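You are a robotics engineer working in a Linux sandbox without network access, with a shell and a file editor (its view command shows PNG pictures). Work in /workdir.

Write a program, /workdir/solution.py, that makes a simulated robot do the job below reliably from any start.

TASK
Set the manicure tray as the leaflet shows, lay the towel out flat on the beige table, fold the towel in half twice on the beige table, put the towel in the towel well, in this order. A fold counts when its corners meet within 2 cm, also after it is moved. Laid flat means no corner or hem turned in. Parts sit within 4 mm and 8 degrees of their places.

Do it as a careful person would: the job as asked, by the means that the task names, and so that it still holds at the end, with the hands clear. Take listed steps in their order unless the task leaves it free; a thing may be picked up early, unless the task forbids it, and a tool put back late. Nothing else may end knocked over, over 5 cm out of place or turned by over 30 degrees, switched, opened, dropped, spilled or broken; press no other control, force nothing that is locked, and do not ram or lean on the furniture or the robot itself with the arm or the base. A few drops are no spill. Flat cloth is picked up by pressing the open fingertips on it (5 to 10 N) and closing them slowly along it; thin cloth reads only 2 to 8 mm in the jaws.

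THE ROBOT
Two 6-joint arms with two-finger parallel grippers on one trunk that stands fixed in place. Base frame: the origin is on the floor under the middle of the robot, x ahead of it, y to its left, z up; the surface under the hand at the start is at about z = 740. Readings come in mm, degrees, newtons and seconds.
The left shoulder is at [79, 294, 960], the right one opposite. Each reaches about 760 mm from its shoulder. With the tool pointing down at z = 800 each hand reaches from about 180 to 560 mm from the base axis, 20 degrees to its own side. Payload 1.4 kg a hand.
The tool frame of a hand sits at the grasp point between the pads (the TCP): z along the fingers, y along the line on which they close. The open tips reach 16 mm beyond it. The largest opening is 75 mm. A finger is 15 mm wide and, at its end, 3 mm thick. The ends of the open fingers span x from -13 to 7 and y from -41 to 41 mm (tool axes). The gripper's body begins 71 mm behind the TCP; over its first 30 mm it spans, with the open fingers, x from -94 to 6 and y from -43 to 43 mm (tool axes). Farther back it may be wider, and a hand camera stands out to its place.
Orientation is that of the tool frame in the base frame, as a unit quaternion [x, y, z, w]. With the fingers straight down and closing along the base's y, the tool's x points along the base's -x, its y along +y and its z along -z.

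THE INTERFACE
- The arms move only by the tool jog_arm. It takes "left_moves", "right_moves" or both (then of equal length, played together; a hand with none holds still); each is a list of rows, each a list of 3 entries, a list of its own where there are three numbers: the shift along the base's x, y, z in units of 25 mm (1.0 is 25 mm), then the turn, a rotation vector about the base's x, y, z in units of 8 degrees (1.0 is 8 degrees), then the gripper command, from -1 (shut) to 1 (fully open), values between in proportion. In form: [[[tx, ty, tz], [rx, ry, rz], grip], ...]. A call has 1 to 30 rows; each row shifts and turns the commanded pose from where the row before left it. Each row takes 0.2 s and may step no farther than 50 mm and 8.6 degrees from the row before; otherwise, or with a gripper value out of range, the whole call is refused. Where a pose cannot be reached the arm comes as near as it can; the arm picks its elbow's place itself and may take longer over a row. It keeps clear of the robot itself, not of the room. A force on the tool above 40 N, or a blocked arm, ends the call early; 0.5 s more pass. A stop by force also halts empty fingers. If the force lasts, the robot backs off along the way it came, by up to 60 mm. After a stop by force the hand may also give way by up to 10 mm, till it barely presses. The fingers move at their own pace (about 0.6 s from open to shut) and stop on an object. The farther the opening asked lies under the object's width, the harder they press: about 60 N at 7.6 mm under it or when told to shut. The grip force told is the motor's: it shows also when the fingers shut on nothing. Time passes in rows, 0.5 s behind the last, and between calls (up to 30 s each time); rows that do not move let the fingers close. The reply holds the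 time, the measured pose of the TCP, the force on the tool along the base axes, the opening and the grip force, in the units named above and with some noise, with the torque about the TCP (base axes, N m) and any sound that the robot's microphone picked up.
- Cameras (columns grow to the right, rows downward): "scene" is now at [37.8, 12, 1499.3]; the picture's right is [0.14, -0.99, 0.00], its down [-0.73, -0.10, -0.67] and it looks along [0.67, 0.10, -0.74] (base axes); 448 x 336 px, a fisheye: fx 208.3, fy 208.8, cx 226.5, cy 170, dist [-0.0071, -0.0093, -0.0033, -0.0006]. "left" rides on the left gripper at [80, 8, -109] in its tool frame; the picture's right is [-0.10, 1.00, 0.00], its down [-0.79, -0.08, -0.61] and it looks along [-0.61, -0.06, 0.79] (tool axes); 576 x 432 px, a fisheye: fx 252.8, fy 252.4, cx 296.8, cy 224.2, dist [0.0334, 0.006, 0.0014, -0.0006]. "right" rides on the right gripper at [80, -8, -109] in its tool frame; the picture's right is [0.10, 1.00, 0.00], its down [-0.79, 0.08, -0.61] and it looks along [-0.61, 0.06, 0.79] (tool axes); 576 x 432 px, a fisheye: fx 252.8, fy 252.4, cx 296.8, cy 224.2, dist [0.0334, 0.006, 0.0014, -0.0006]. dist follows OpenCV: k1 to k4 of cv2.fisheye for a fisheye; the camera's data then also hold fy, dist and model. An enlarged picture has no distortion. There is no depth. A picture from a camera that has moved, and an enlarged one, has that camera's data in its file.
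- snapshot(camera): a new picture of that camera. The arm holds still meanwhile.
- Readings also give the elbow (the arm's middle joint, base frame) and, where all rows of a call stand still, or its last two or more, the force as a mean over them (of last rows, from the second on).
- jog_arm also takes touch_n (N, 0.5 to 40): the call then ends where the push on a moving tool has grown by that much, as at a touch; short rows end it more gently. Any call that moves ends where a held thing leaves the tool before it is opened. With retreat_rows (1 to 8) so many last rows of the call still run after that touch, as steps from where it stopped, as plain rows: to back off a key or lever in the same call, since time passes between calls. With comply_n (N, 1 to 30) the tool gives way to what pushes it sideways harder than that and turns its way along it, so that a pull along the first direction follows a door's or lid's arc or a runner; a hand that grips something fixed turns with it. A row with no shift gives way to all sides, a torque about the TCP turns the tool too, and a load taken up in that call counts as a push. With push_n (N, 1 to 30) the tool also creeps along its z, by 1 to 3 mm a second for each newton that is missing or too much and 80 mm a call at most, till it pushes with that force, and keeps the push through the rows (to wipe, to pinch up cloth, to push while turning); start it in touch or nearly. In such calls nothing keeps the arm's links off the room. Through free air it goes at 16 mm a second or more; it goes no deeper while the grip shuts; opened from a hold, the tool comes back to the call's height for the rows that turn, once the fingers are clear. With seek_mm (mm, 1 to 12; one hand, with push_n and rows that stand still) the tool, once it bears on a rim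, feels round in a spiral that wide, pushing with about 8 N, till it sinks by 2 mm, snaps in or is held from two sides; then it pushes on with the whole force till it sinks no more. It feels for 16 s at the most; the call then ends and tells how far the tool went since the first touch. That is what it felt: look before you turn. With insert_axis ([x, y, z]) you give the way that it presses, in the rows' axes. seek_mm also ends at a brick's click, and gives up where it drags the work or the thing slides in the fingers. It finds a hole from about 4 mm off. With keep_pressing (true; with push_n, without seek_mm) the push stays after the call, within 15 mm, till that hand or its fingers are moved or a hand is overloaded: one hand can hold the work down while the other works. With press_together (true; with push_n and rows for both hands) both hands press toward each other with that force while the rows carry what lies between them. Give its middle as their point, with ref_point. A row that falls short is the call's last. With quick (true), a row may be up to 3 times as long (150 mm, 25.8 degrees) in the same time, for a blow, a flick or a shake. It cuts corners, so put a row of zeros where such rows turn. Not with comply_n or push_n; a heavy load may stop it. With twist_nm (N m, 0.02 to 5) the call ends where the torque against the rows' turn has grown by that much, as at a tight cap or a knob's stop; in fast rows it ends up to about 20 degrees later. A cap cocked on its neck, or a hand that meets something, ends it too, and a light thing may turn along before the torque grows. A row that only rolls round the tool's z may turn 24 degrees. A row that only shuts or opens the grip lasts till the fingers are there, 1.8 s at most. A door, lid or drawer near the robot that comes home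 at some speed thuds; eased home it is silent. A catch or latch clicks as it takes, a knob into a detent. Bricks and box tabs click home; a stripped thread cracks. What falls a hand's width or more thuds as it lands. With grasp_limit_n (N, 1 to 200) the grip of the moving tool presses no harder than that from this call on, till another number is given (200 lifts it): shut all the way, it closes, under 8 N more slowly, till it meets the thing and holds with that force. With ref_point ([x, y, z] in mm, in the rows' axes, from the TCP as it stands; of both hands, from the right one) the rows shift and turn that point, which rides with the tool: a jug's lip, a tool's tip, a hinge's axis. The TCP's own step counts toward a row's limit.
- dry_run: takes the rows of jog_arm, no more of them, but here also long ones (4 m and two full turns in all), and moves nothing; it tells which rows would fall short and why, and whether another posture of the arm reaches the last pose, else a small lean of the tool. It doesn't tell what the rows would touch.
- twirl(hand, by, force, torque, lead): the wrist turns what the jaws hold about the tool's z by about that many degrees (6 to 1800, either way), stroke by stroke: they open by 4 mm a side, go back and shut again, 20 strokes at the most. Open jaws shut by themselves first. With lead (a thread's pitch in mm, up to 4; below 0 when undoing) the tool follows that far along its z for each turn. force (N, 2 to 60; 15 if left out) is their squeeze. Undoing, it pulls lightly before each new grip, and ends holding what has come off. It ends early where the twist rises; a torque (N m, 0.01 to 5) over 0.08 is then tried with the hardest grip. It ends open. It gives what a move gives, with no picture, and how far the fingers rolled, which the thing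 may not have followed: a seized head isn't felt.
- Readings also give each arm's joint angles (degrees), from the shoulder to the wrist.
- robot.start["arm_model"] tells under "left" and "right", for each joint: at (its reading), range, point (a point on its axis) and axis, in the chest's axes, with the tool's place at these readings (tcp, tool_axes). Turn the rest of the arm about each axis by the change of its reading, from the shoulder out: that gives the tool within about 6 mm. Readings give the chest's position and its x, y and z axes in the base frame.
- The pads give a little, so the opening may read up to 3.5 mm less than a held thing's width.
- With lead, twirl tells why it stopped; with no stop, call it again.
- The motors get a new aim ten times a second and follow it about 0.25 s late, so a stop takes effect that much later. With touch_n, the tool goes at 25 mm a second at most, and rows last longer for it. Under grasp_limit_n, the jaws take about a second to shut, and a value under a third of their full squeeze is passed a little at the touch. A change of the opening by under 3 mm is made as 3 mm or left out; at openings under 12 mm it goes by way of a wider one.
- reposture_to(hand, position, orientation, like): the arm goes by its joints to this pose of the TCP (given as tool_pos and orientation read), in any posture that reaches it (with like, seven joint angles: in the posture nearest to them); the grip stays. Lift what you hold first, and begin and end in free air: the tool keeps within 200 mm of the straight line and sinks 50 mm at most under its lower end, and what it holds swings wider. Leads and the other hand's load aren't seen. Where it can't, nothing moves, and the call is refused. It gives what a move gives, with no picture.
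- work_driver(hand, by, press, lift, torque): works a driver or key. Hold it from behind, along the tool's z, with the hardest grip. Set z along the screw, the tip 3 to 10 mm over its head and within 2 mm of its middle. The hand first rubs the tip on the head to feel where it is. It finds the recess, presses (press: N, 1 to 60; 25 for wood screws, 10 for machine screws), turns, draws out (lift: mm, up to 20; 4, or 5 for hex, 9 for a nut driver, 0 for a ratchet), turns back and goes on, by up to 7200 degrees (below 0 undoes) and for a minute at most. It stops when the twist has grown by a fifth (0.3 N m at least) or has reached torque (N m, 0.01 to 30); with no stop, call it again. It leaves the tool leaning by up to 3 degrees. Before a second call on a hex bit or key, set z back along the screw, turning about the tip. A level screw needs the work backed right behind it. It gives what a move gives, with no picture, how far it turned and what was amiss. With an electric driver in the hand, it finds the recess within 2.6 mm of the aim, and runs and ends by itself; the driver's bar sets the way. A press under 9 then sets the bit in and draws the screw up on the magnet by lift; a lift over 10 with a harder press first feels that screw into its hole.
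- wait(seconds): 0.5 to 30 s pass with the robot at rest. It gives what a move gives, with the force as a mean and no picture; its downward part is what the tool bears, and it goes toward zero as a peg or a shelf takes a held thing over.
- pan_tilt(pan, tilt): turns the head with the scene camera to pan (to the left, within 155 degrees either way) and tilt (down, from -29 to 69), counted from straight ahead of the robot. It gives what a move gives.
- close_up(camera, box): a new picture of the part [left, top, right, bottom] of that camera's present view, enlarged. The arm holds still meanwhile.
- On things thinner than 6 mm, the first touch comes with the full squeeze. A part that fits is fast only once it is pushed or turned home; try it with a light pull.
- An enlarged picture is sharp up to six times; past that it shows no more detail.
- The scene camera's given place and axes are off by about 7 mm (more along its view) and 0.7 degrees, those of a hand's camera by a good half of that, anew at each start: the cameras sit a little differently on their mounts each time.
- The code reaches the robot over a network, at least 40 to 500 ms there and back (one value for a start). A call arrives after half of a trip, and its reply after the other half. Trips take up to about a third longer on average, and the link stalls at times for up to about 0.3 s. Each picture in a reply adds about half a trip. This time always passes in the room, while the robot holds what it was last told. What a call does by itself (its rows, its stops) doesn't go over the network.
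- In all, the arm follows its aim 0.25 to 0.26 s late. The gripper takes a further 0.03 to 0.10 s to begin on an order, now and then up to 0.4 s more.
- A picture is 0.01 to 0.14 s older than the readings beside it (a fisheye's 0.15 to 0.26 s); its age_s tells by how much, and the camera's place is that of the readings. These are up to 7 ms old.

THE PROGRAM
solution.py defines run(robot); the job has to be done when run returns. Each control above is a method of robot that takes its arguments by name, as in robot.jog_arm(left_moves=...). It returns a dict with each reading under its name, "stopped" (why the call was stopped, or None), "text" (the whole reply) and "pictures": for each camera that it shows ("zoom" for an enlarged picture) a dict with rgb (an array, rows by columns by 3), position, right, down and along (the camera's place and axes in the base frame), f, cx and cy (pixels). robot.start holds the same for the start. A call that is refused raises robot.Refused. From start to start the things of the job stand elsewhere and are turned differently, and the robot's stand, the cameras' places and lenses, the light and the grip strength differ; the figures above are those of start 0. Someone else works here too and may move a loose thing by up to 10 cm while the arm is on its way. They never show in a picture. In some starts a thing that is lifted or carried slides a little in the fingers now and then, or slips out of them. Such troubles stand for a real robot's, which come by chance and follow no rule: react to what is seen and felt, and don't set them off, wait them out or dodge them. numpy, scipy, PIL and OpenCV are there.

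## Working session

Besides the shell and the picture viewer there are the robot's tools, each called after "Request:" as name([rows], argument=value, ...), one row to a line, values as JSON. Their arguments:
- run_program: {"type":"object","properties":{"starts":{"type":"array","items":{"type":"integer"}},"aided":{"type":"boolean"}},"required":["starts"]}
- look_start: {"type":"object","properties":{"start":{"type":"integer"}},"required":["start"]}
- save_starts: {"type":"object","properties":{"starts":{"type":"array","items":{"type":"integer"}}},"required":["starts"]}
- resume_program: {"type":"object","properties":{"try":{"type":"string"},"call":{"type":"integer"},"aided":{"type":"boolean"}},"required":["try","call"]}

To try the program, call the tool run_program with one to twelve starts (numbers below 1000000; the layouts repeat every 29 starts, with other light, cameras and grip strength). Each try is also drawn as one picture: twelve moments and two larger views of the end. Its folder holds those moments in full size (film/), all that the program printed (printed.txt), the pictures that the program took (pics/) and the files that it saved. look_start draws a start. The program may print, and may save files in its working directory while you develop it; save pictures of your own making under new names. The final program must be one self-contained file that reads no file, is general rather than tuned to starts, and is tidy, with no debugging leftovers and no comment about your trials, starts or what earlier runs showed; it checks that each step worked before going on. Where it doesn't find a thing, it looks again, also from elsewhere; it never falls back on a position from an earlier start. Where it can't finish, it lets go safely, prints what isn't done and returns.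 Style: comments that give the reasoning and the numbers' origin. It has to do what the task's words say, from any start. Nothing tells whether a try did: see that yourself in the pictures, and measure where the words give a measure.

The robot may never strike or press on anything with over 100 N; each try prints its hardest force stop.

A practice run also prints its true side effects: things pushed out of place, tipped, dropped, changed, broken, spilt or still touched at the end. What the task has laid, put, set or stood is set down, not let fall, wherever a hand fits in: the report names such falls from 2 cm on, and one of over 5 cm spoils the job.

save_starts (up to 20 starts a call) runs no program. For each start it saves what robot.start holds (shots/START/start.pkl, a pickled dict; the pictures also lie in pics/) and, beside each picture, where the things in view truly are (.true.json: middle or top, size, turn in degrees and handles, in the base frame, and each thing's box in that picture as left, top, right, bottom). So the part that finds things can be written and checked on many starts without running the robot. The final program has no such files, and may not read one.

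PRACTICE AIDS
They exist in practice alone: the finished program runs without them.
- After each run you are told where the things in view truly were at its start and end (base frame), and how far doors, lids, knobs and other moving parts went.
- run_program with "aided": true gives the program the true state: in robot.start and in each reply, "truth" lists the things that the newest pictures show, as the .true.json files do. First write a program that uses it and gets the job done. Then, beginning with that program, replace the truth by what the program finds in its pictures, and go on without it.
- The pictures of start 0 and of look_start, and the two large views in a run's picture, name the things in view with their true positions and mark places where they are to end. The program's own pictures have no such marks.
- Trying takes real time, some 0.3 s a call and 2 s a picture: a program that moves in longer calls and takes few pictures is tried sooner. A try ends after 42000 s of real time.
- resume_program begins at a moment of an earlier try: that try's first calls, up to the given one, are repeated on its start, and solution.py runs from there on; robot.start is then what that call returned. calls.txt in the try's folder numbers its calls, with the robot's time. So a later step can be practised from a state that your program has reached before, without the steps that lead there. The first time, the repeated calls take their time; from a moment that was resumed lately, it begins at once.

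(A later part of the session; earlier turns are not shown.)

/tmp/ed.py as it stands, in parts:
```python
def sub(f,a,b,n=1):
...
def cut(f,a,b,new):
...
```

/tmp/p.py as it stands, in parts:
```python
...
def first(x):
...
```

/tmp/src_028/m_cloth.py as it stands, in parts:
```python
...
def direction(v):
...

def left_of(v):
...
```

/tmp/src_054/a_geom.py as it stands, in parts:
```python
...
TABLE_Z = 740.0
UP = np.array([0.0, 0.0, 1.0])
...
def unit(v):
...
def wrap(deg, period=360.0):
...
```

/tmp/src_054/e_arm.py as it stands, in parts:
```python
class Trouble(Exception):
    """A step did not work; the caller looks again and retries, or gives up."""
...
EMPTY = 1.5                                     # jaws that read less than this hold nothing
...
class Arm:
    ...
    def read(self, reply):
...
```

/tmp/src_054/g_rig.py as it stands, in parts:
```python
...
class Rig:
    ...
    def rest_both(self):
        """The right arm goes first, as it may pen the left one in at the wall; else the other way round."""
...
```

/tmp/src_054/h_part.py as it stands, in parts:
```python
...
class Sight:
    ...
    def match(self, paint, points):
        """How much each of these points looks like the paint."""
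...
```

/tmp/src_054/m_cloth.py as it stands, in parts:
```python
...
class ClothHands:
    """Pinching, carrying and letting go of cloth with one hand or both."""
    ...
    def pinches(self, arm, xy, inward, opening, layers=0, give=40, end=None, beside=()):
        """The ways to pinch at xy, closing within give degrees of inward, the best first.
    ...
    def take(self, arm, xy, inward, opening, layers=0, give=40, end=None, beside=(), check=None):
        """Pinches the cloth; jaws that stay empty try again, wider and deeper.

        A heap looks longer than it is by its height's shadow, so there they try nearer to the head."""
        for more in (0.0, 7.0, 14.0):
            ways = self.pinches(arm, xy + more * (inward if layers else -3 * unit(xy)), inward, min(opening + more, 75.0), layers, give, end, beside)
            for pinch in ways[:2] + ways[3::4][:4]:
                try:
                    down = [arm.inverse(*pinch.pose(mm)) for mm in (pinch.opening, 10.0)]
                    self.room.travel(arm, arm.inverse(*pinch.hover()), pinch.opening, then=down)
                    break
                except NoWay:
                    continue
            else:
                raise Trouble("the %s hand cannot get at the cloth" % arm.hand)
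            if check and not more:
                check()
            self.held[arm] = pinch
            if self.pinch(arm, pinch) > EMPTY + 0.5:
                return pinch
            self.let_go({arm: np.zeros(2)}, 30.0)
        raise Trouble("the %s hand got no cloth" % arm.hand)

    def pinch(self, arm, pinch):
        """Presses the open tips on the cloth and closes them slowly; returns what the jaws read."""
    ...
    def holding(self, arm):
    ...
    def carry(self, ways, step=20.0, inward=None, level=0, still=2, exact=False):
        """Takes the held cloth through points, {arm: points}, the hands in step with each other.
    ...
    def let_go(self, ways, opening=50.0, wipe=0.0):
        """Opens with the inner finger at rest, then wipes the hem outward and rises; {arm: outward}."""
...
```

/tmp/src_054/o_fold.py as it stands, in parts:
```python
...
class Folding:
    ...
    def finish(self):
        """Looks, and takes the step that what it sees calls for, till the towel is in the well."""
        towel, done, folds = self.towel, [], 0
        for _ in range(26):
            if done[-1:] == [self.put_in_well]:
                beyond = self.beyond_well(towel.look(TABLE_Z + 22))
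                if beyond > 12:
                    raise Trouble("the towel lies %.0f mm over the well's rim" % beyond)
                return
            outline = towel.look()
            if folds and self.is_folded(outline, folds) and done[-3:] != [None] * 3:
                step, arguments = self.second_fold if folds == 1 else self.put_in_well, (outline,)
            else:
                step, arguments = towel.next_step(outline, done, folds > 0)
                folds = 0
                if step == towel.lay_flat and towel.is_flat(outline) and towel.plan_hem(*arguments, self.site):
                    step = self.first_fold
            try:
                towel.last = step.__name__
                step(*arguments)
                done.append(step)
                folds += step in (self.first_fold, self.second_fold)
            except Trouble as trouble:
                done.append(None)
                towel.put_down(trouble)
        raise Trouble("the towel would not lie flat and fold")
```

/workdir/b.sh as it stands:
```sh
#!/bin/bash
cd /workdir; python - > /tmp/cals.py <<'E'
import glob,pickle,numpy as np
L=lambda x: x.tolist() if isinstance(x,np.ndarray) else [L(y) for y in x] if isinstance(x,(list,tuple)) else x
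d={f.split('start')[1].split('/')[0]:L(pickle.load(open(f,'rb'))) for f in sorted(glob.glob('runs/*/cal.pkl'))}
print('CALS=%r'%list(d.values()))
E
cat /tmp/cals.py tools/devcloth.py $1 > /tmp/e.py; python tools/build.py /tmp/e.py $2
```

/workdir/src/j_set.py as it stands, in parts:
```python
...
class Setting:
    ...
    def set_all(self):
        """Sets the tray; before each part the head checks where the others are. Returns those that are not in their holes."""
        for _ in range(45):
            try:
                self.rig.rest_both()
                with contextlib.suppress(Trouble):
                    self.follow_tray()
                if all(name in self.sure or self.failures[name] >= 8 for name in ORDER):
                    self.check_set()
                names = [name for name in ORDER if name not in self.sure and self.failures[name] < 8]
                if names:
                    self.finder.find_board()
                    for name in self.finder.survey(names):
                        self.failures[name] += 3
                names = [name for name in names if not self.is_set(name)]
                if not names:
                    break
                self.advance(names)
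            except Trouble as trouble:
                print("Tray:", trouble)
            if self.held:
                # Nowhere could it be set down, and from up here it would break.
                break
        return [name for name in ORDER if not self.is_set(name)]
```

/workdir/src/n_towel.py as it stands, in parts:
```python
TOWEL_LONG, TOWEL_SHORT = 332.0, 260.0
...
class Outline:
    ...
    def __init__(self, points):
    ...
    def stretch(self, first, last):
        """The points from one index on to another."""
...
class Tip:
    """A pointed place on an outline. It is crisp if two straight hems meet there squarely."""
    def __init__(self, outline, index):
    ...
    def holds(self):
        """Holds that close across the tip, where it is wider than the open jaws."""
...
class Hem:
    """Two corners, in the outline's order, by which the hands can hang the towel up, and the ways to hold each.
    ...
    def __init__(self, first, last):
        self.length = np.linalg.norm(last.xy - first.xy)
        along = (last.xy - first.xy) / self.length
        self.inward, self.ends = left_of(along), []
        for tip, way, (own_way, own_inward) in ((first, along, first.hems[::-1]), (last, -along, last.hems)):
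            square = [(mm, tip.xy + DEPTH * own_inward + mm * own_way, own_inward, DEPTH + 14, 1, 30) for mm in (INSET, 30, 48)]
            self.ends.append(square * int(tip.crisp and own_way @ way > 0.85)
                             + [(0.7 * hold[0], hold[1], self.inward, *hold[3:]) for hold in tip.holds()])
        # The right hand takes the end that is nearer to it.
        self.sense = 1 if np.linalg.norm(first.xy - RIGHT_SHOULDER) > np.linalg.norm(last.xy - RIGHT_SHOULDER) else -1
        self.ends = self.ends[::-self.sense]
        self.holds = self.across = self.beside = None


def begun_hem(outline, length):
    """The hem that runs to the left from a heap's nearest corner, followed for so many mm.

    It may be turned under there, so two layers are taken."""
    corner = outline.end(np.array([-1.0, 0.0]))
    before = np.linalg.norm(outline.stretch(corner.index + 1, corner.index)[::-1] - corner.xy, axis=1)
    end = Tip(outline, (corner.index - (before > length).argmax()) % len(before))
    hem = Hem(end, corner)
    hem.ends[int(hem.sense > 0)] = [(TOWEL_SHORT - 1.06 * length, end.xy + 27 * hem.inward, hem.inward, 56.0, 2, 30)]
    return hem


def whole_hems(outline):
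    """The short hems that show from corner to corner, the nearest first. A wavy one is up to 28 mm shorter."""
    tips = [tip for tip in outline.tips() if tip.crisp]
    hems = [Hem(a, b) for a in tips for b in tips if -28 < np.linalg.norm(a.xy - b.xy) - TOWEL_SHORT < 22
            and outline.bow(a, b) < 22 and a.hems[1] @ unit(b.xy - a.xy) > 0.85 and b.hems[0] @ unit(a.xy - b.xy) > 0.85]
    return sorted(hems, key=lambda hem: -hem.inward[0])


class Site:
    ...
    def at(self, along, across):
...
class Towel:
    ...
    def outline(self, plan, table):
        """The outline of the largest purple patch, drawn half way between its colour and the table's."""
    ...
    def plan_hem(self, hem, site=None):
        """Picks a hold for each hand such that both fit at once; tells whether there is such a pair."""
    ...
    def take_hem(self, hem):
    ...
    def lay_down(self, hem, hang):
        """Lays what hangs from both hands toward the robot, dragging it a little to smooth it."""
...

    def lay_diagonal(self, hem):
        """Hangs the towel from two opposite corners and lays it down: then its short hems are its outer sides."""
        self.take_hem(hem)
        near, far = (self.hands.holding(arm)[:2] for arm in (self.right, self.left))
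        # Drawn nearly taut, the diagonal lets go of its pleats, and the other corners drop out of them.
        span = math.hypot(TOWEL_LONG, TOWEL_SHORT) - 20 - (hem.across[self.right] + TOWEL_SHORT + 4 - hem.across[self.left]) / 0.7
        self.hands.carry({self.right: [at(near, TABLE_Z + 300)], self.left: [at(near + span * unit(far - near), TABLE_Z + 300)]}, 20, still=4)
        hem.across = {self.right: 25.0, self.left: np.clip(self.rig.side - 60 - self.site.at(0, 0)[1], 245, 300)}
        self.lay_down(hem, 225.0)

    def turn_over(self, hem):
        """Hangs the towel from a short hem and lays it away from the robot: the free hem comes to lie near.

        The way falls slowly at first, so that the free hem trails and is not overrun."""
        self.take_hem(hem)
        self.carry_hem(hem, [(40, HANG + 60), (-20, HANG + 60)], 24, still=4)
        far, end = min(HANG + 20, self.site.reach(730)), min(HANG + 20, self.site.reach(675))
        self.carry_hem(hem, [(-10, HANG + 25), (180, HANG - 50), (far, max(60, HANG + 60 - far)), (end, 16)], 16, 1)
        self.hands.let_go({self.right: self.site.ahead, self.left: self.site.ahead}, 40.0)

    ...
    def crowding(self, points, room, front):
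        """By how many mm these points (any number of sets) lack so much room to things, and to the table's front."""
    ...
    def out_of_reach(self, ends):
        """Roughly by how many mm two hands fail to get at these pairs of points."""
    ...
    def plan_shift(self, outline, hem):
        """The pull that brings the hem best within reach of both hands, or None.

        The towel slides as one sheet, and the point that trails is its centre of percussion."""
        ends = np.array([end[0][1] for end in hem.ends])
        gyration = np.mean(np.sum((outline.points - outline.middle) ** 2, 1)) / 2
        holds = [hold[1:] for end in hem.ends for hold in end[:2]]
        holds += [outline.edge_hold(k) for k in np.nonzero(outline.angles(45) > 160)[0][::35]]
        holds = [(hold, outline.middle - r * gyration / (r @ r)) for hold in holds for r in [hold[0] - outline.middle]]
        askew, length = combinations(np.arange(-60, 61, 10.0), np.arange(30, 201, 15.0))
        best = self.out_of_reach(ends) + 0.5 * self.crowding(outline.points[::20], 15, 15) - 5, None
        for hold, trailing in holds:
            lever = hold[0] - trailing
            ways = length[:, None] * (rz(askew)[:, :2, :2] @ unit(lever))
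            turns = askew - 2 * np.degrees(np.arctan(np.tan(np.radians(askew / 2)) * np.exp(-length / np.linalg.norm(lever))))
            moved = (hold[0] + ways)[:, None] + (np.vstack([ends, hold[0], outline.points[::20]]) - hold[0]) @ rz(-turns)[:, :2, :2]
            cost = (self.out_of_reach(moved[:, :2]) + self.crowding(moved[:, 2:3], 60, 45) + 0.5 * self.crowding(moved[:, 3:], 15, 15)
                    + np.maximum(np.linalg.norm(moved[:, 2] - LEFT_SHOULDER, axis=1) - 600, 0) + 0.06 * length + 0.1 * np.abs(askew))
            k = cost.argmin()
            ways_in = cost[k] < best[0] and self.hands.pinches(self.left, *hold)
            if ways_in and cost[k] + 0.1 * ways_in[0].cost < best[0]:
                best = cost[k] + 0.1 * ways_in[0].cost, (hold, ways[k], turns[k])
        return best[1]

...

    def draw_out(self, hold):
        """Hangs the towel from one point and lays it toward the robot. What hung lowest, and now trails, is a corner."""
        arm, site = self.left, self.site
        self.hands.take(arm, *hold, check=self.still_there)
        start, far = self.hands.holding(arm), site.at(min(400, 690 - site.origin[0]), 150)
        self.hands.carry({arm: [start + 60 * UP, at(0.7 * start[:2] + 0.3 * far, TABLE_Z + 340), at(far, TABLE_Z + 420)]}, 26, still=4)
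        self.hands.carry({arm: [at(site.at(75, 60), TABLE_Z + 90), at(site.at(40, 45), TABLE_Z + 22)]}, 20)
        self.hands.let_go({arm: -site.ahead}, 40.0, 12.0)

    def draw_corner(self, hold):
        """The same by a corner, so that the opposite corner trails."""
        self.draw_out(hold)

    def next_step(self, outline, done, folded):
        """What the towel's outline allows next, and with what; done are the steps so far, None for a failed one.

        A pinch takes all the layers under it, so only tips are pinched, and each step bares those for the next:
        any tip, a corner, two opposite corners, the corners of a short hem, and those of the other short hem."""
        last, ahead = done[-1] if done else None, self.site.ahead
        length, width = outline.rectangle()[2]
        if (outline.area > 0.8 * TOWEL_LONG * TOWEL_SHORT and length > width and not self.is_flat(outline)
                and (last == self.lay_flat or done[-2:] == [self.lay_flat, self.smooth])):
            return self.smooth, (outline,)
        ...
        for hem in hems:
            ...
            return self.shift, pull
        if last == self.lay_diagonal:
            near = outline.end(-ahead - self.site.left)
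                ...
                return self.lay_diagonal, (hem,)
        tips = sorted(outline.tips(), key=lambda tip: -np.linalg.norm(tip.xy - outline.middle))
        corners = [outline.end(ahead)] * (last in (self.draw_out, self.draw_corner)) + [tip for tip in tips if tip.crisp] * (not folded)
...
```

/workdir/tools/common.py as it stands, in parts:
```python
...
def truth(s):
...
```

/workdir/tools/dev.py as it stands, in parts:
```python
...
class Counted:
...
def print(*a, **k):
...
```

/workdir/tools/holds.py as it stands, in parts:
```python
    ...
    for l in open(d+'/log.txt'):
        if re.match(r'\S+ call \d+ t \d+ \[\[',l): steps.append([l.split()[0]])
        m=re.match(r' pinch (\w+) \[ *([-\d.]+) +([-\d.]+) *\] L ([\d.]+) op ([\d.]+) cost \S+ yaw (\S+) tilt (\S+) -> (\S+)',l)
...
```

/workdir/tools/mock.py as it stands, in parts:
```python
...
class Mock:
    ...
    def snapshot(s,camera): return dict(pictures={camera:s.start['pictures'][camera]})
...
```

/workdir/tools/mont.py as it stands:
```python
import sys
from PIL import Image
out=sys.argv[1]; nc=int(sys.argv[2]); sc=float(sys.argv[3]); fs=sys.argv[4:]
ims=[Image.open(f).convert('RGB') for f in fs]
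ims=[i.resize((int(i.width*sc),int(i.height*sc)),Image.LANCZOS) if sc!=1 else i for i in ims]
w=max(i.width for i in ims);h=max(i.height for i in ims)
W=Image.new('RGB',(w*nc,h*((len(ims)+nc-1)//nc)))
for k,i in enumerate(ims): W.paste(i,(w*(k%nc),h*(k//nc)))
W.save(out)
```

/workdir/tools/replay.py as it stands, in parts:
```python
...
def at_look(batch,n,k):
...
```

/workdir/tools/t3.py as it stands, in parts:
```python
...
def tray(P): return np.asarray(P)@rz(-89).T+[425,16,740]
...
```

```bash
cd /workdir && cat runs/055_start25/log.txt | cut -c1-200; python tools/mont.py v/m.png 6 0.7 runs/055_start25/t*.png
```

```text
draw_corner ((array([383.8, 432.5]), array([ 1. , -0.3]), 46.0, 0, 90),)
t 206.4 [387. 431. 758.] 4.3 [[384, 461, 755], [394, 429, 744], [360, 120, 746], [472, 146, 743]]
t 215.8 [ 677.  289. 1162.] 3.5 [[684, 317, 1169], [701, 281, 1165], [733, 276, 859], [778, 283, 876]]
t 215.8 [ 677.  289. 1162.] 3.5 [[684, 317, 1169], [701, 281, 1165], [726, 278, 859], [771, 295, 876]]
t 215.8 [ 677.  289. 1162.] 3.5 [[684, 317, 1169], [701, 281, 1165], [734, 274, 860], [779, 281, 876]]
t 215.8 [ 677.  289. 1162.] 3.5 [[684, 317, 1169], [701, 281, 1165], [726, 276, 859], [770, 293, 875]]
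t 215.8 [ 677.  289. 1162.] 3.5 [[684, 317, 1169], [701, 281, 1165], [734, 277, 860], [778, 285, 877]]
t 227.5 [328. 186. 779.] 3.1 [[330, 214, 771], [339, 178, 765], [572, 252, 746], [559, 331, 748]]
t 231.2 [303. 184. 832.] 40.2 [[314, 215, 792], [329, 185, 770], [572, 253, 746], [557, 333, 743]]
t 237.6 [ 254.  303. 1247.] 40.2 [[314, 216, 791], [329, 185, 770], [572, 253, 746], [557, 333, 743]]
```

View /workdir/v/m.png

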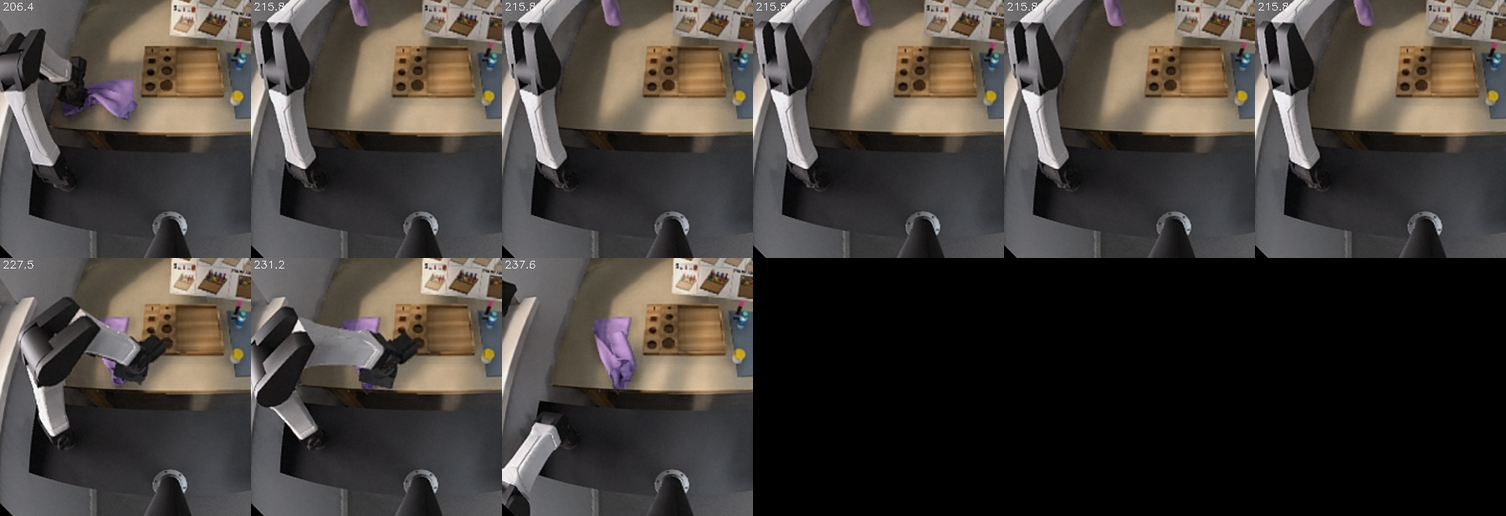

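```bash
cd /workdir && cat > exp28.py <<'E'
def run(robot):
    robot=Counted(robot); r=robot.snapshot(camera='scene'); im=r['pictures']['scene']['rgb']
    cv2.imwrite('t01.png',cv2.resize(im[0:336,40:340],None,fx=2,fy=2,interpolation=cv2.INTER_CUBIC)[...,::-1])
    print(robot.start['left_tool_pos'],robot.start['left_opening'],robot.truth['towel']['own_corners'])
E
./b.sh exp28.py
```

```text
(no output)
```

Request:
resume_program(try="054_start25", call=94, aided=true)

```text
start 25: the program ran to its end; ended at 228 s after 1 calls; force stops 0; side effects: none; picture: runs/056_start25/film.png
truly, at the start (base frame, mm): manicure tray middle [508.0, -10.0, 752.0], turned -1.0 degrees; hand lotion bottle middle [351.0, -535.0, 789.0], turned 96.0 degrees; cleanser bottle middle [530.0, -276.0, 790.0], turned 29.0 degrees; shine block middle [528.0, -445.0, 752.0], turned 0.0 degrees; salon file middle [573.0, -265.0, 805.0], turned -90.0 degrees; soaking cup middle [312.0, -436.0, 761.0], turned -35.0 degrees; cuticle cream jar middle [379.0, -240.0, 770.0], turned 88.0 degrees; dappen pot middle [612.0, -430.0, 758.0], turned -22.0 degrees; cuticle pusher middle [425.0, -345.0, 806.0], turned -90.0 degrees; towel middle [517.0, 248.0, 763.0], its own corners [[613.0, 309.0, 744.0], [527.0, 258.0, 743.0], [357.0, 207.0, 747.0], [568.0, 321.0, 763.0]], 29% lying open; beige table top [678.0, -440.0, 740.0], turned -90.0 degrees; towel well top [507.0, -72.0, 746.0], turned -1.0 degrees; manicure board middle [460.0, -305.0, 754.0], turned -90.0 degrees
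truly, at the end (base frame, mm): manicure tray middle [511.0, -43.0, 752.0], turned 0.0 degrees; hand lotion bottle middle [351.0, -535.0, 789.0], turned 96.0 degrees; cleanser bottle middle [530.0, -276.0, 790.0], turned 29.0 degrees; shine block middle [528.0, -445.0, 752.0], turned 0.0 degrees; salon file middle [573.0, -265.0, 805.0], turned -90.0 degrees; soaking cup middle [312.0, -436.0, 761.0], turned -35.0 degrees; cuticle cream jar middle [379.0, -240.0, 770.0], turned 88.0 degrees; dappen pot middle [612.0, -430.0, 758.0], turned -22.0 degrees; cuticle pusher middle [425.0, -345.0, 806.0], turned -90.0 degrees; towel middle [356.0, 68.0, 762.0], its own corners [[444.0, 89.0, 766.0], [296.0, 176.0, 745.0], [415.0, 30.0, 768.0], [503.0, 39.0, 767.0]], 35% lying open; beige table top [678.0, -440.0, 740.0], turned -90.0 degrees; towel well top [511.0, -105.0, 746.0], turned 0.0 degrees
```

View /workdir/runs/056_start25/t01.png

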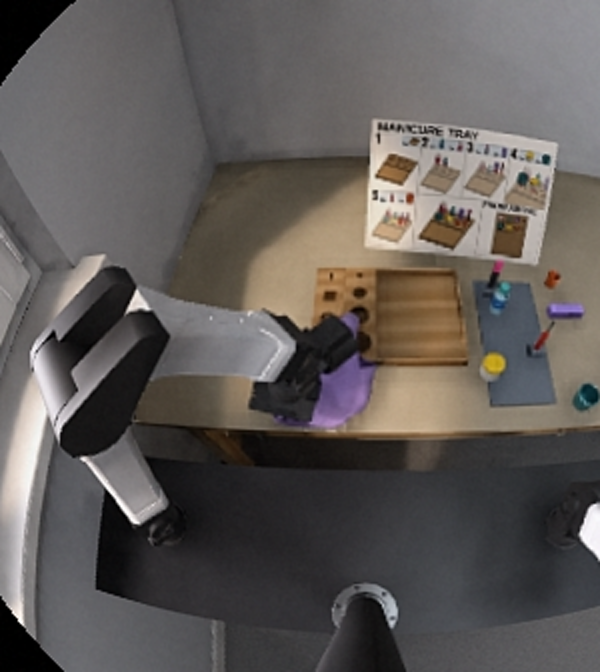

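```bash
cd /workdir; cat runs/056_start25/log.txt; ls runs/054_start25/pics | head -40; sed -n 1,3p runs/054_start25/calls.txt
```

```text
[308.9, 195.7, 830.6] 40.2 [[444.0, 89.0, 766.0], [296.0, 176.0, 745.0], [415.0, 30.0, 768.0], [503.0, 39.0, 767.0]]
000_left.json
000_left.png
000_right.json
000_right.png
000_scene.json
000_scene.png
010_scene.json
010_scene.png
011_zoom.json
011_zoom.png
012_zoom.json
012_zoom.png
013_zoom.json
013_zoom.png
031_scene.json
031_scene.png
032_zoom.json
032_zoom.png
033_scene.json
033_scene.png
034_zoom.json
034_zoom.png
035_scene.json
035_scene.png
036_zoom.json
036_zoom.png
040_scene.json
040_scene.png
058_scene.json
058_scene.png
059_zoom.json
059_zoom.png
063_scene.json
063_scene.png
070_scene.json
070_scene.png
098_scene.json
098_scene.png
099_zoom.json
099_zoom.png
1 1.2 s pan_tilt
2 1.5 s dry_run
3 5.5 s jog_arm
```

Request:
resume_program(try="054_start25", call=90, aided=true)

```text
start 25: the program ran to its end; ended at 215 s after 1 calls; force stops 0; side effects: set towel is still touched; picture: runs/057_start25/film.png
truly, at the start (base frame, mm): manicure tray middle [508.0, -10.0, 752.0], turned -1.0 degrees; hand lotion bottle middle [351.0, -535.0, 789.0], turned 96.0 degrees; cleanser bottle middle [530.0, -276.0, 790.0], turned 29.0 degrees; shine block middle [528.0, -445.0, 752.0], turned 0.0 degrees; salon file middle [573.0, -265.0, 805.0], turned -90.0 degrees; soaking cup middle [312.0, -436.0, 761.0], turned -35.0 degrees; cuticle cream jar middle [379.0, -240.0, 770.0], turned 88.0 degrees; dappen pot middle [612.0, -430.0, 758.0], turned -22.0 degrees; cuticle pusher middle [425.0, -345.0, 806.0], turned -90.0 degrees; towel middle [517.0, 248.0, 763.0], its own corners [[613.0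, 309.0, 744.0], [527.0, 258.0, 743.0], [357.0, 207.0, 747.0], [568.0, 321.0, 763.0]], 29% lying open; beige table top [678.0, -440.0, 740.0], turned -90.0 degrees; towel well top [507.0, -72.0, 746.0], turned -1.0 degrees; manicure board middle [460.0, -305.0, 754.0], turned -90.0 degrees
truly, at the end (base frame, mm): manicure tray middle [511.0, -43.0, 752.0], turned 0.0 degrees; hand lotion bottle middle [351.0, -535.0, 789.0], turned 96.0 degrees; cleanser bottle middle [530.0, -276.0, 790.0], turned 29.0 degrees; shine block middle [528.0, -445.0, 752.0], turned 0.0 degrees; salon file middle [573.0, -265.0, 805.0], turned -90.0 degrees; soaking cup middle [312.0, -436.0, 761.0], turned -35.0 degrees; cuticle cream jar middle [379.0, -240.0, 770.0], turned 88.0 degrees; dappen pot middle [612.0, -430.0, 758.0], turned -22.0 degrees; cuticle pusher middle [425.0, -345.0, 806.0], turned -90.0 degrees; towel middle [657.0, 167.0, 1052.0], its own corners [[643.0, 182.0, 950.0], [675.0, 219.0, 1016.0], [631.0, 103.0, 975.0], [684.0, 118.0, 914.0]], 17% lying open; beige table top [678.0, -440.0, 740.0], turned -90.0 degrees; towel well top [511.0, -105.0, 746.0], turned 0.0 degrees
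```

View /workdir/runs/057_start25/t01.png

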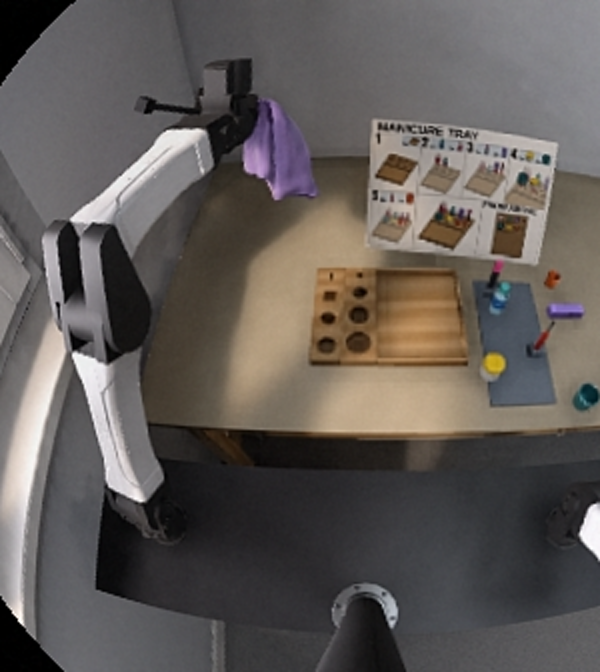

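```bash
cd /workdir; cat runs/057_start25/log.txt; grep -n "lay_diagonal call 79" -A2 runs/054_start25/log.txt | cut -c1-200
```

```text
[680.6, 299.7, 1154.4] 20.4 [[645.0, 183.0, 950.0], [676.0, 219.0, 1016.0], [631.0, 102.0, 975.0], [682.0, 119.0, 914.0]]
10:lay_diagonal call 79 t 181 [[388, 461, 743], [407, 425, 751], [350, 118, 748], [466, 137, 743]] open 0.47 top 790.0 sides [ 41 312 117 332] area 388 rect [175. 342.]
11- pinch left [383.8 432.8] L 0 op 46.0 cost 21 yaw -97 tilt 30 -> 23.2
12-draw_corner call 99 t 234 [[442, 85, 766], [296, 174, 745], [412, 26, 768], [500, 34, 767]] open 0.35 top 792.0 sides [172 189  88  77] area 306 rect [266. 177.]
```

```bash
cd /workdir && sed -n 144,163p runs/054_start12/calls.txt | tr '\n' ';'
```

```text
144 304.8 s close_up;145 308.3 s dry_run;146 314.5 s jog_arm;147 314.6 s snapshot;148 316.1 s jog_arm;149 317.1 s jog_arm;150 318.1 s jog_arm;151 328.8 s jog_arm;152 329.7 s dry_run;153 333.5 s jog_arm;154 337.3 s jog_arm;155 338.5 s dry_run;156 342.5 s jog_arm;157 346.3 s jog_arm;158 349.5 s jog_arm;159 349.6 s dry_run;160 354.5 s jog_arm;161 355.3 s reposture_to;162 355.4 s snapshot;163 355.6 s close_up;
```

Request:
resume_program(try="054_start12", call=154, aided=true)

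```text
start 12: the program ran to its end; ended at 337 s after 1 calls; force stops 0; side effects: set towel is still touched; picture: runs/058_start12/film.png
truly, at the start (base frame, mm): manicure tray middle [358.0, -25.0, 752.0], turned -49.0 degrees; hand lotion bottle middle [441.0, -368.0, 797.0], turned -141.0 degrees; cleanser bottle middle [263.0, -489.0, 782.0], turned -69.0 degrees; shine block middle [486.0, -509.0, 782.0], turned 91.0 degrees; salon file middle [473.0, -265.0, 805.0], turned -90.0 degrees; soaking cup middle [255.0, -272.0, 769.0], turned 70.0 degrees; cuticle cream jar middle [293.0, -423.0, 762.0], turned -64.0 degrees; dappen pot middle [537.0, -410.0, 758.0], turned -161.0 degrees; cuticle pusher middle [325.0, -345.0, 806.0], turned -90.0 degrees; towel middle [441.0, 224.0, 764.0], its own corners [[523.0, 302.0, 744.0], [449.0, 236.0, 743.0], [291.0, 167.0, 749.0], [479.0, 302.0, 768.0]], 26% lying open; beige table top [577.0, -440.0, 740.0], turned -90.0 degrees; towel well top [312.0, -66.0, 746.0], turned -49.0 degrees; manicure board middle [360.0, -305.0, 754.0], turned -90.0 degrees
truly, at the end (base frame, mm): manicure tray middle [359.0, -32.0, 752.0], turned -47.0 degrees; hand lotion bottle middle [441.0, -368.0, 797.0], turned -141.0 degrees; cleanser bottle middle [263.0, -489.0, 782.0], turned -69.0 degrees; shine block middle [486.0, -509.0, 782.0], turned 91.0 degrees; salon file middle [473.0, -265.0, 805.0], turned -90.0 degrees; soaking cup middle [255.0, -272.0, 769.0], turned 70.0 degrees; cuticle cream jar middle [293.0, -423.0, 762.0], turned -64.0 degrees; dappen pot middle [537.0, -410.0, 758.0], turned -161.0 degrees; cuticle pusher middle [325.0, -345.0, 806.0], turned -90.0 degrees;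 towel middle [676.0, 217.0, 1049.0], its own corners [[727.0, 166.0, 872.0], [657.0, 231.0, 981.0], [641.0, 340.0, 1157.0], [692.0, 301.0, 987.0]], 17% lying open; beige table top [577.0, -440.0, 740.0], turned -90.0 degrees; towel well top [314.0, -74.0, 746.0], turned -47.0 degrees
```

View /workdir/runs/058_start12/t01.png

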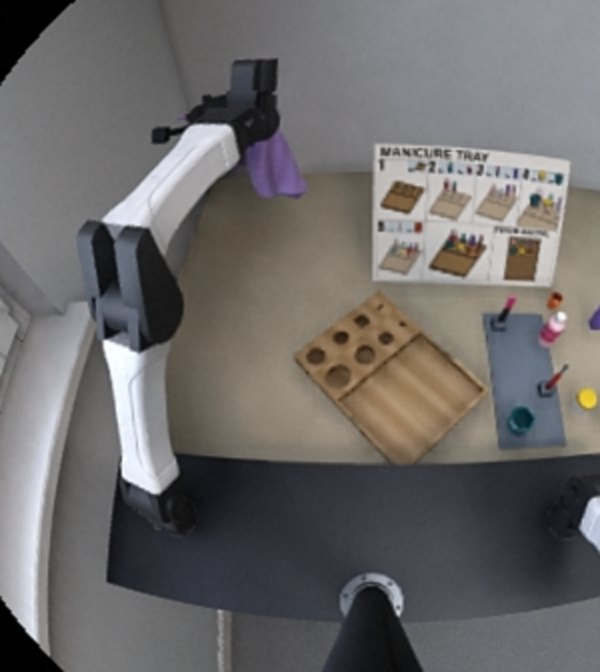

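```bash
cd /workdir; cat runs/058_start12/log.txt
```

```text
[647.7, 314.6, 1153.0] 4.0 [[728.0, 169.0, 872.0], [656.0, 231.0, 981.0], [641.0, 340.0, 1157.0], [691.0, 301.0, 987.0]]
```

```bash
cd /workdir && grep -h "STOP" runs/053_start{11,25}/log.txt | cut -c1-330; python - <<'E'
exec(open('/tmp/ed.py').read())
f='/workdir/src/n_towel.py'
sub(f,'own_way @ way > 0.85)','own_way @ way > 0.7)')
cut(f,'def begun_hem','def whole_hems','''def begun_hem(outline):
    """The hem that runs to the left from a heap's nearest corner.

    It is followed for 195 mm, well short of its other corner, where the next hem lies
    beneath. As it may be turned under there, two layers are taken."""
    corner = outline.end(np.array([-1.0, 0.0]))
    before = np.linalg.norm(outline.stretch(corner.index + 1, corner.index)[::-1] - corner.xy, axis=1)
    end = Tip(outline, (corner.index - (before > min(195, before.max() - 5)).argmax()) % len(before))
    hem = Hem(end, corner)
    hem.ends[int(hem.sense > 0)] = [(TOWEL_SHORT - 1.06 * hem.length, end.xy + 27 * hem.inward, hem.inward, 56.0, 2, 30)]
    return hem


def hems_from(outline, corner):
    """The hems from a known corner to the crisp tips that point at it, the shortest first."""
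    tips = [tip for tip in outline.tips() if tip.crisp and 190 < np.linalg.norm(tip.xy - corner.xy) < TOWEL_LONG + 20
            and max(way @ unit(corner.xy - tip.xy) for way in tip.hems) > 0.8]
    hems = [Hem(tip, corner) if tip.inward @ left_of(corner.xy - tip.xy) > 0 else Hem(corner, tip) for tip in tips]
    return sorted(hems, key=lambda hem: hem.length)


''')
cut(f,'    def lay_diagonal','    def turn_over','''    def lay_across(self, hem):
        """Hangs the towel from any two corners and lays it down: then a hem runs ahead from the right one."""
        self.take_hem(hem)
        span = np.linalg.norm(self.hands.holding(self.left) - self.hands.holding(self.right))
        hem.across = {self.right: 25.0, self.left: min(35 + span, max(self.rig.side - 60 - self.site.origin[1], 245))}
        self.lay_down(hem, 265.0)

''')
sub(f,'''best = self.out_of_reach(ends) + 0.5 * self.crowding''','''best = self.out_of_reach(ends) + 2 * self.crowding''')
sub(f,'''45) + 0.5 * self.crowding(moved''','''45) + 2 * self.crowding(moved''')
cut(f,'    def draw_out','    def draw_corner','''    def draw_out(self, hold):
        """Hangs the towel from one point and lays it toward the robot. What hung lowest, and now trails, is a corner.

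        The hanging cone is stiff and slants by up to 170 mm the way it lay, so the hand turns it to point ahead."""
        arm, site = self.left, self.site
        far, turned = site.at(min(400, 690 - site.origin[0]), 150), {arm: site.left}
        self.hands.take(arm, *hold, (site.at(200, 100), site.left), check=self.still_there)
        start = self.hands.holding(arm)
        self.hands.carry({arm: [start + 60 * UP, at(0.7 * start[:2] + 0.3 * far, TABLE_Z + 340), at(far, TABLE_Z + 420)]}, 26, turned, still=4)
        way = [at(far - 90 * site.ahead, TABLE_Z + 290), at(site.at(105, 65), TABLE_Z + 80), at(site.at(55, 50), TABLE_Z + 22)]
        self.hands.carry({arm: way}, 20, turned)
        self.hands.let_go({arm: -site.ahead}, 40.0, 12.0)

''')
cut(f,'        if last == self.lay_diagonal:','        tips = sorted(outline.tips(), key','''        if not folded and len(done) < 3 and set(done) <= {None, self.shift}:
            hem = begun_hem(outline)
            if self.plan_hem(hem):
                return self.turn_over, (hem,)
            # The corner is out of the right hand's reach, or lies on the tray: it trails when the hem is drawn away.
            corner, hold, goal = hem.ends[0][-1][1], hem.ends[1][0][1:], self.site.at(130, 225)
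            if self.hands.pinches(self.left, *hold):
                return self.shift, (hold, goal - hold[0], wrap(direction(goal - corner) - direction(hold[0] - corner)))
        if last in (self.draw_corner, self.lay_across) and done[-3:] != [self.lay_across] * 3:
            corner = outline.end(-ahead - 0.7 * self.site.left)
            hems = hems_from(outline, corner)
            for hem in hems + [Hem(corner, outline.end(ahead))]:
                if hem.length > 190 and self.plan_hem(hem):
                    # Bowed, a long hem still spans 285 mm.
                    return self.turn_over if hem in hems and hem.length < 274 else self.lay_across, (hem,)
''')
sub(f,'''        any tip, a corner, two opposite corners, the corners of a short hem, and those of the other short hem."""''','''        any tip, a corner, two opposite corners, the corners of a long hem, of a short one, and of the other short one."""''')
f='/workdir/src/m_cloth.py'
sub(f,'''            if self.pinch(arm, pinch) > EMPTY + 0.5:
                return pinch
            self.let_go({arm: np.zeros(2)}, 30.0)
''','''            width = self.pinch(arm, pinch)
            if EMPTY + 0.5 < width < 12 + 2 * layers:
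                return pinch
            self.let_go({arm: np.zeros(2)}, width + 30)
            if width > 12:
                # From a thick bunch the towel would stand out sideways and sweep over the tray.
                raise Trouble("the %s hand took a whole bunch" % arm.hand)
''')
sub('/workdir/src/o_fold.py','range(26)','range(45)')
E
cat > /tmp/t10.py <<'E'
exec(open('/workdir/tools/replay.py').read())
# which step follows each recorded look, and does it plan through?
for n in map(int,sys.argv[1:]):
    names=[l.split()[0] for l in open(f'/workdir/runs/054_start{n}/log.txt') if re.match(r'\S+ call \d+ t ',l)]; out=[]
    for k,name in enumerate(names[:5]):
        m,rig,o,c=at_look('054',n,k); T=Towel(rig) if k==0 else T; T.__init__.__func__; site=T.site; T=object.__new__(Towel); T.rig=rig; T.hands=ClothHands(rig); T.left,T.right=rig.arms['left'],rig.arms['right']; T.site=site; T.still_there=lambda:None
        done=[getattr(T,x.replace('lay_diagonal','lay_across'),None) for x in names[1:k+1]]
        step,args=T.next_step(o,done,False); s='%d:%s'%(k,step.__name__)
        if isinstance(args[0],Hem): s+='(%d %s)'%(args[0].length,''.join(str(np.linalg.norm(c[:,:2]-h[0],axis=1).argmin())+'L%d '%h[3] for h in args[0].holds.values()))
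        try: step(*args); rig.rest_both()
        except Trouble as e: s+='!'+str(e)
        out.append(s)
    print(n,*out,flush=True)
E
(python /tmp/t10.py 2 3 4 5 7 9 & python /tmp/t10.py 11 12 14 21 25 27; wait)
```

```text
  STOP the arm stopped: stopped in row 16 (left hand): the force on the tool passed its limit at 40 N (the readings are from after the stop); the commanded p [('left', [19.0, 17.0, 63.0, -97.0, 6.0, -108.0], {'wall': (18, 224)}), ('right', [-0.0, -45.0, 5.0, -35.0, -0.0, 0.0], {})]
  STOP the arm stopped: stopped in row 17 (left hand): the force on the tool passed its limit at 48 N (the readings are from after the stop); the commanded p [('left', [-1.0, 16.0, 64.0, -92.0, 13.0, -84.0], {'wall': (32, 224)}), ('right', [1.0, -45.0, 5.0, -35.0, -1.0, -0.0], {})]
11 0:turn_over(195 2L1 3L2 ) 1:lay_across(344 2L0 1L1 ) 2:lay_across(314 2L0 0L1 ) 3:lay_across(317 0L0 3L1 ) 4:turn_over(222 0L0 1L0 )
2 0:turn_over(195 2L0 3L2 ) 1:lay_across(333 2L0 1L0 ) 2:turn_over(194 2L0 3L0 )!the right hand cannot get at the cloth 3:lay_across(295 0L0 3L1 ) 4:shift
12 0:turn_over(195 2L1 1L2 ) 1:lay_across(350 2L0 1L0 ) 2:lay_across(302 2L0 1L0 ) 3:lay_across(275 0L0 2L0 ) 4:lay_across(204 0L0 1L0 )
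3 0:turn_over(195 2L0 3L2 ) 1:draw_corner 2:turn_over(226 1L0 3L1 ) 3:turn_over(252 1L1 0L0 ) 4:lay_flat(256 2L1 3L1 )
4 0:turn_over(195 2L1 3L2 ) 1:turn_over(230 2L0 3L1 ) 2:lay_across(309 2L0 1L1 ) 3:lay_across(290 2L0 0L1 ) 4:lay_across(302 2L0 1L1 )
14 0:turn_over(195 2L0 1L2 ) 1:lay_across(315 2L0 1L0 ) 2:lay_across(303 2L0 1L1 ) 3:lay_across(288 2L0 1L1 ) 4:turn_over(251 2L0 3L1 )
5 0:turn_over(195 2L1 3L2 ) 1:lay_across(401 2L0 0L1 ) 2:lay_across(303 2L0 1L1 ) 3:lay_across(400 2L0 0L0 ) 4:lay_across(294 2L0 1L1 )
21 0:turn_over(195 2L1 3L2 ) 1:lay_across(390 2L0 0L0 ) 2:lay_across(311 2L0 1L1 ) 3:lay_across(394 2L0 0L1 ) 4:lay_across(278 2L1 0L1 )
7 0:shift 1:turn_over(250 0L0 1L0 ) 2:lay_flat(251 3L1 2L1 ) 3:turn_over(248 3L0 2L1 )!no clear way to carry the cloth 4:lay_flat(256 0L1 1L1 )
25 0:turn_over(195 2L1 1L2 ) 1:lay_across(370 2L0 0L0 ) 2:draw_corner 3:draw_corner 4:draw_corner
9 0:turn_over(195 2L0 3L2 ) 1:draw_corner 2:turn_over(250 0L0 1L1 ) 3:shift 4:lay_flat(247 3L1 2L1 )
27 0:shift 1:turn_over(243 3L0 1L0 ) 2:draw_corner 3:lay_across(295 1L0 2L0 ) 4:draw_corner
```

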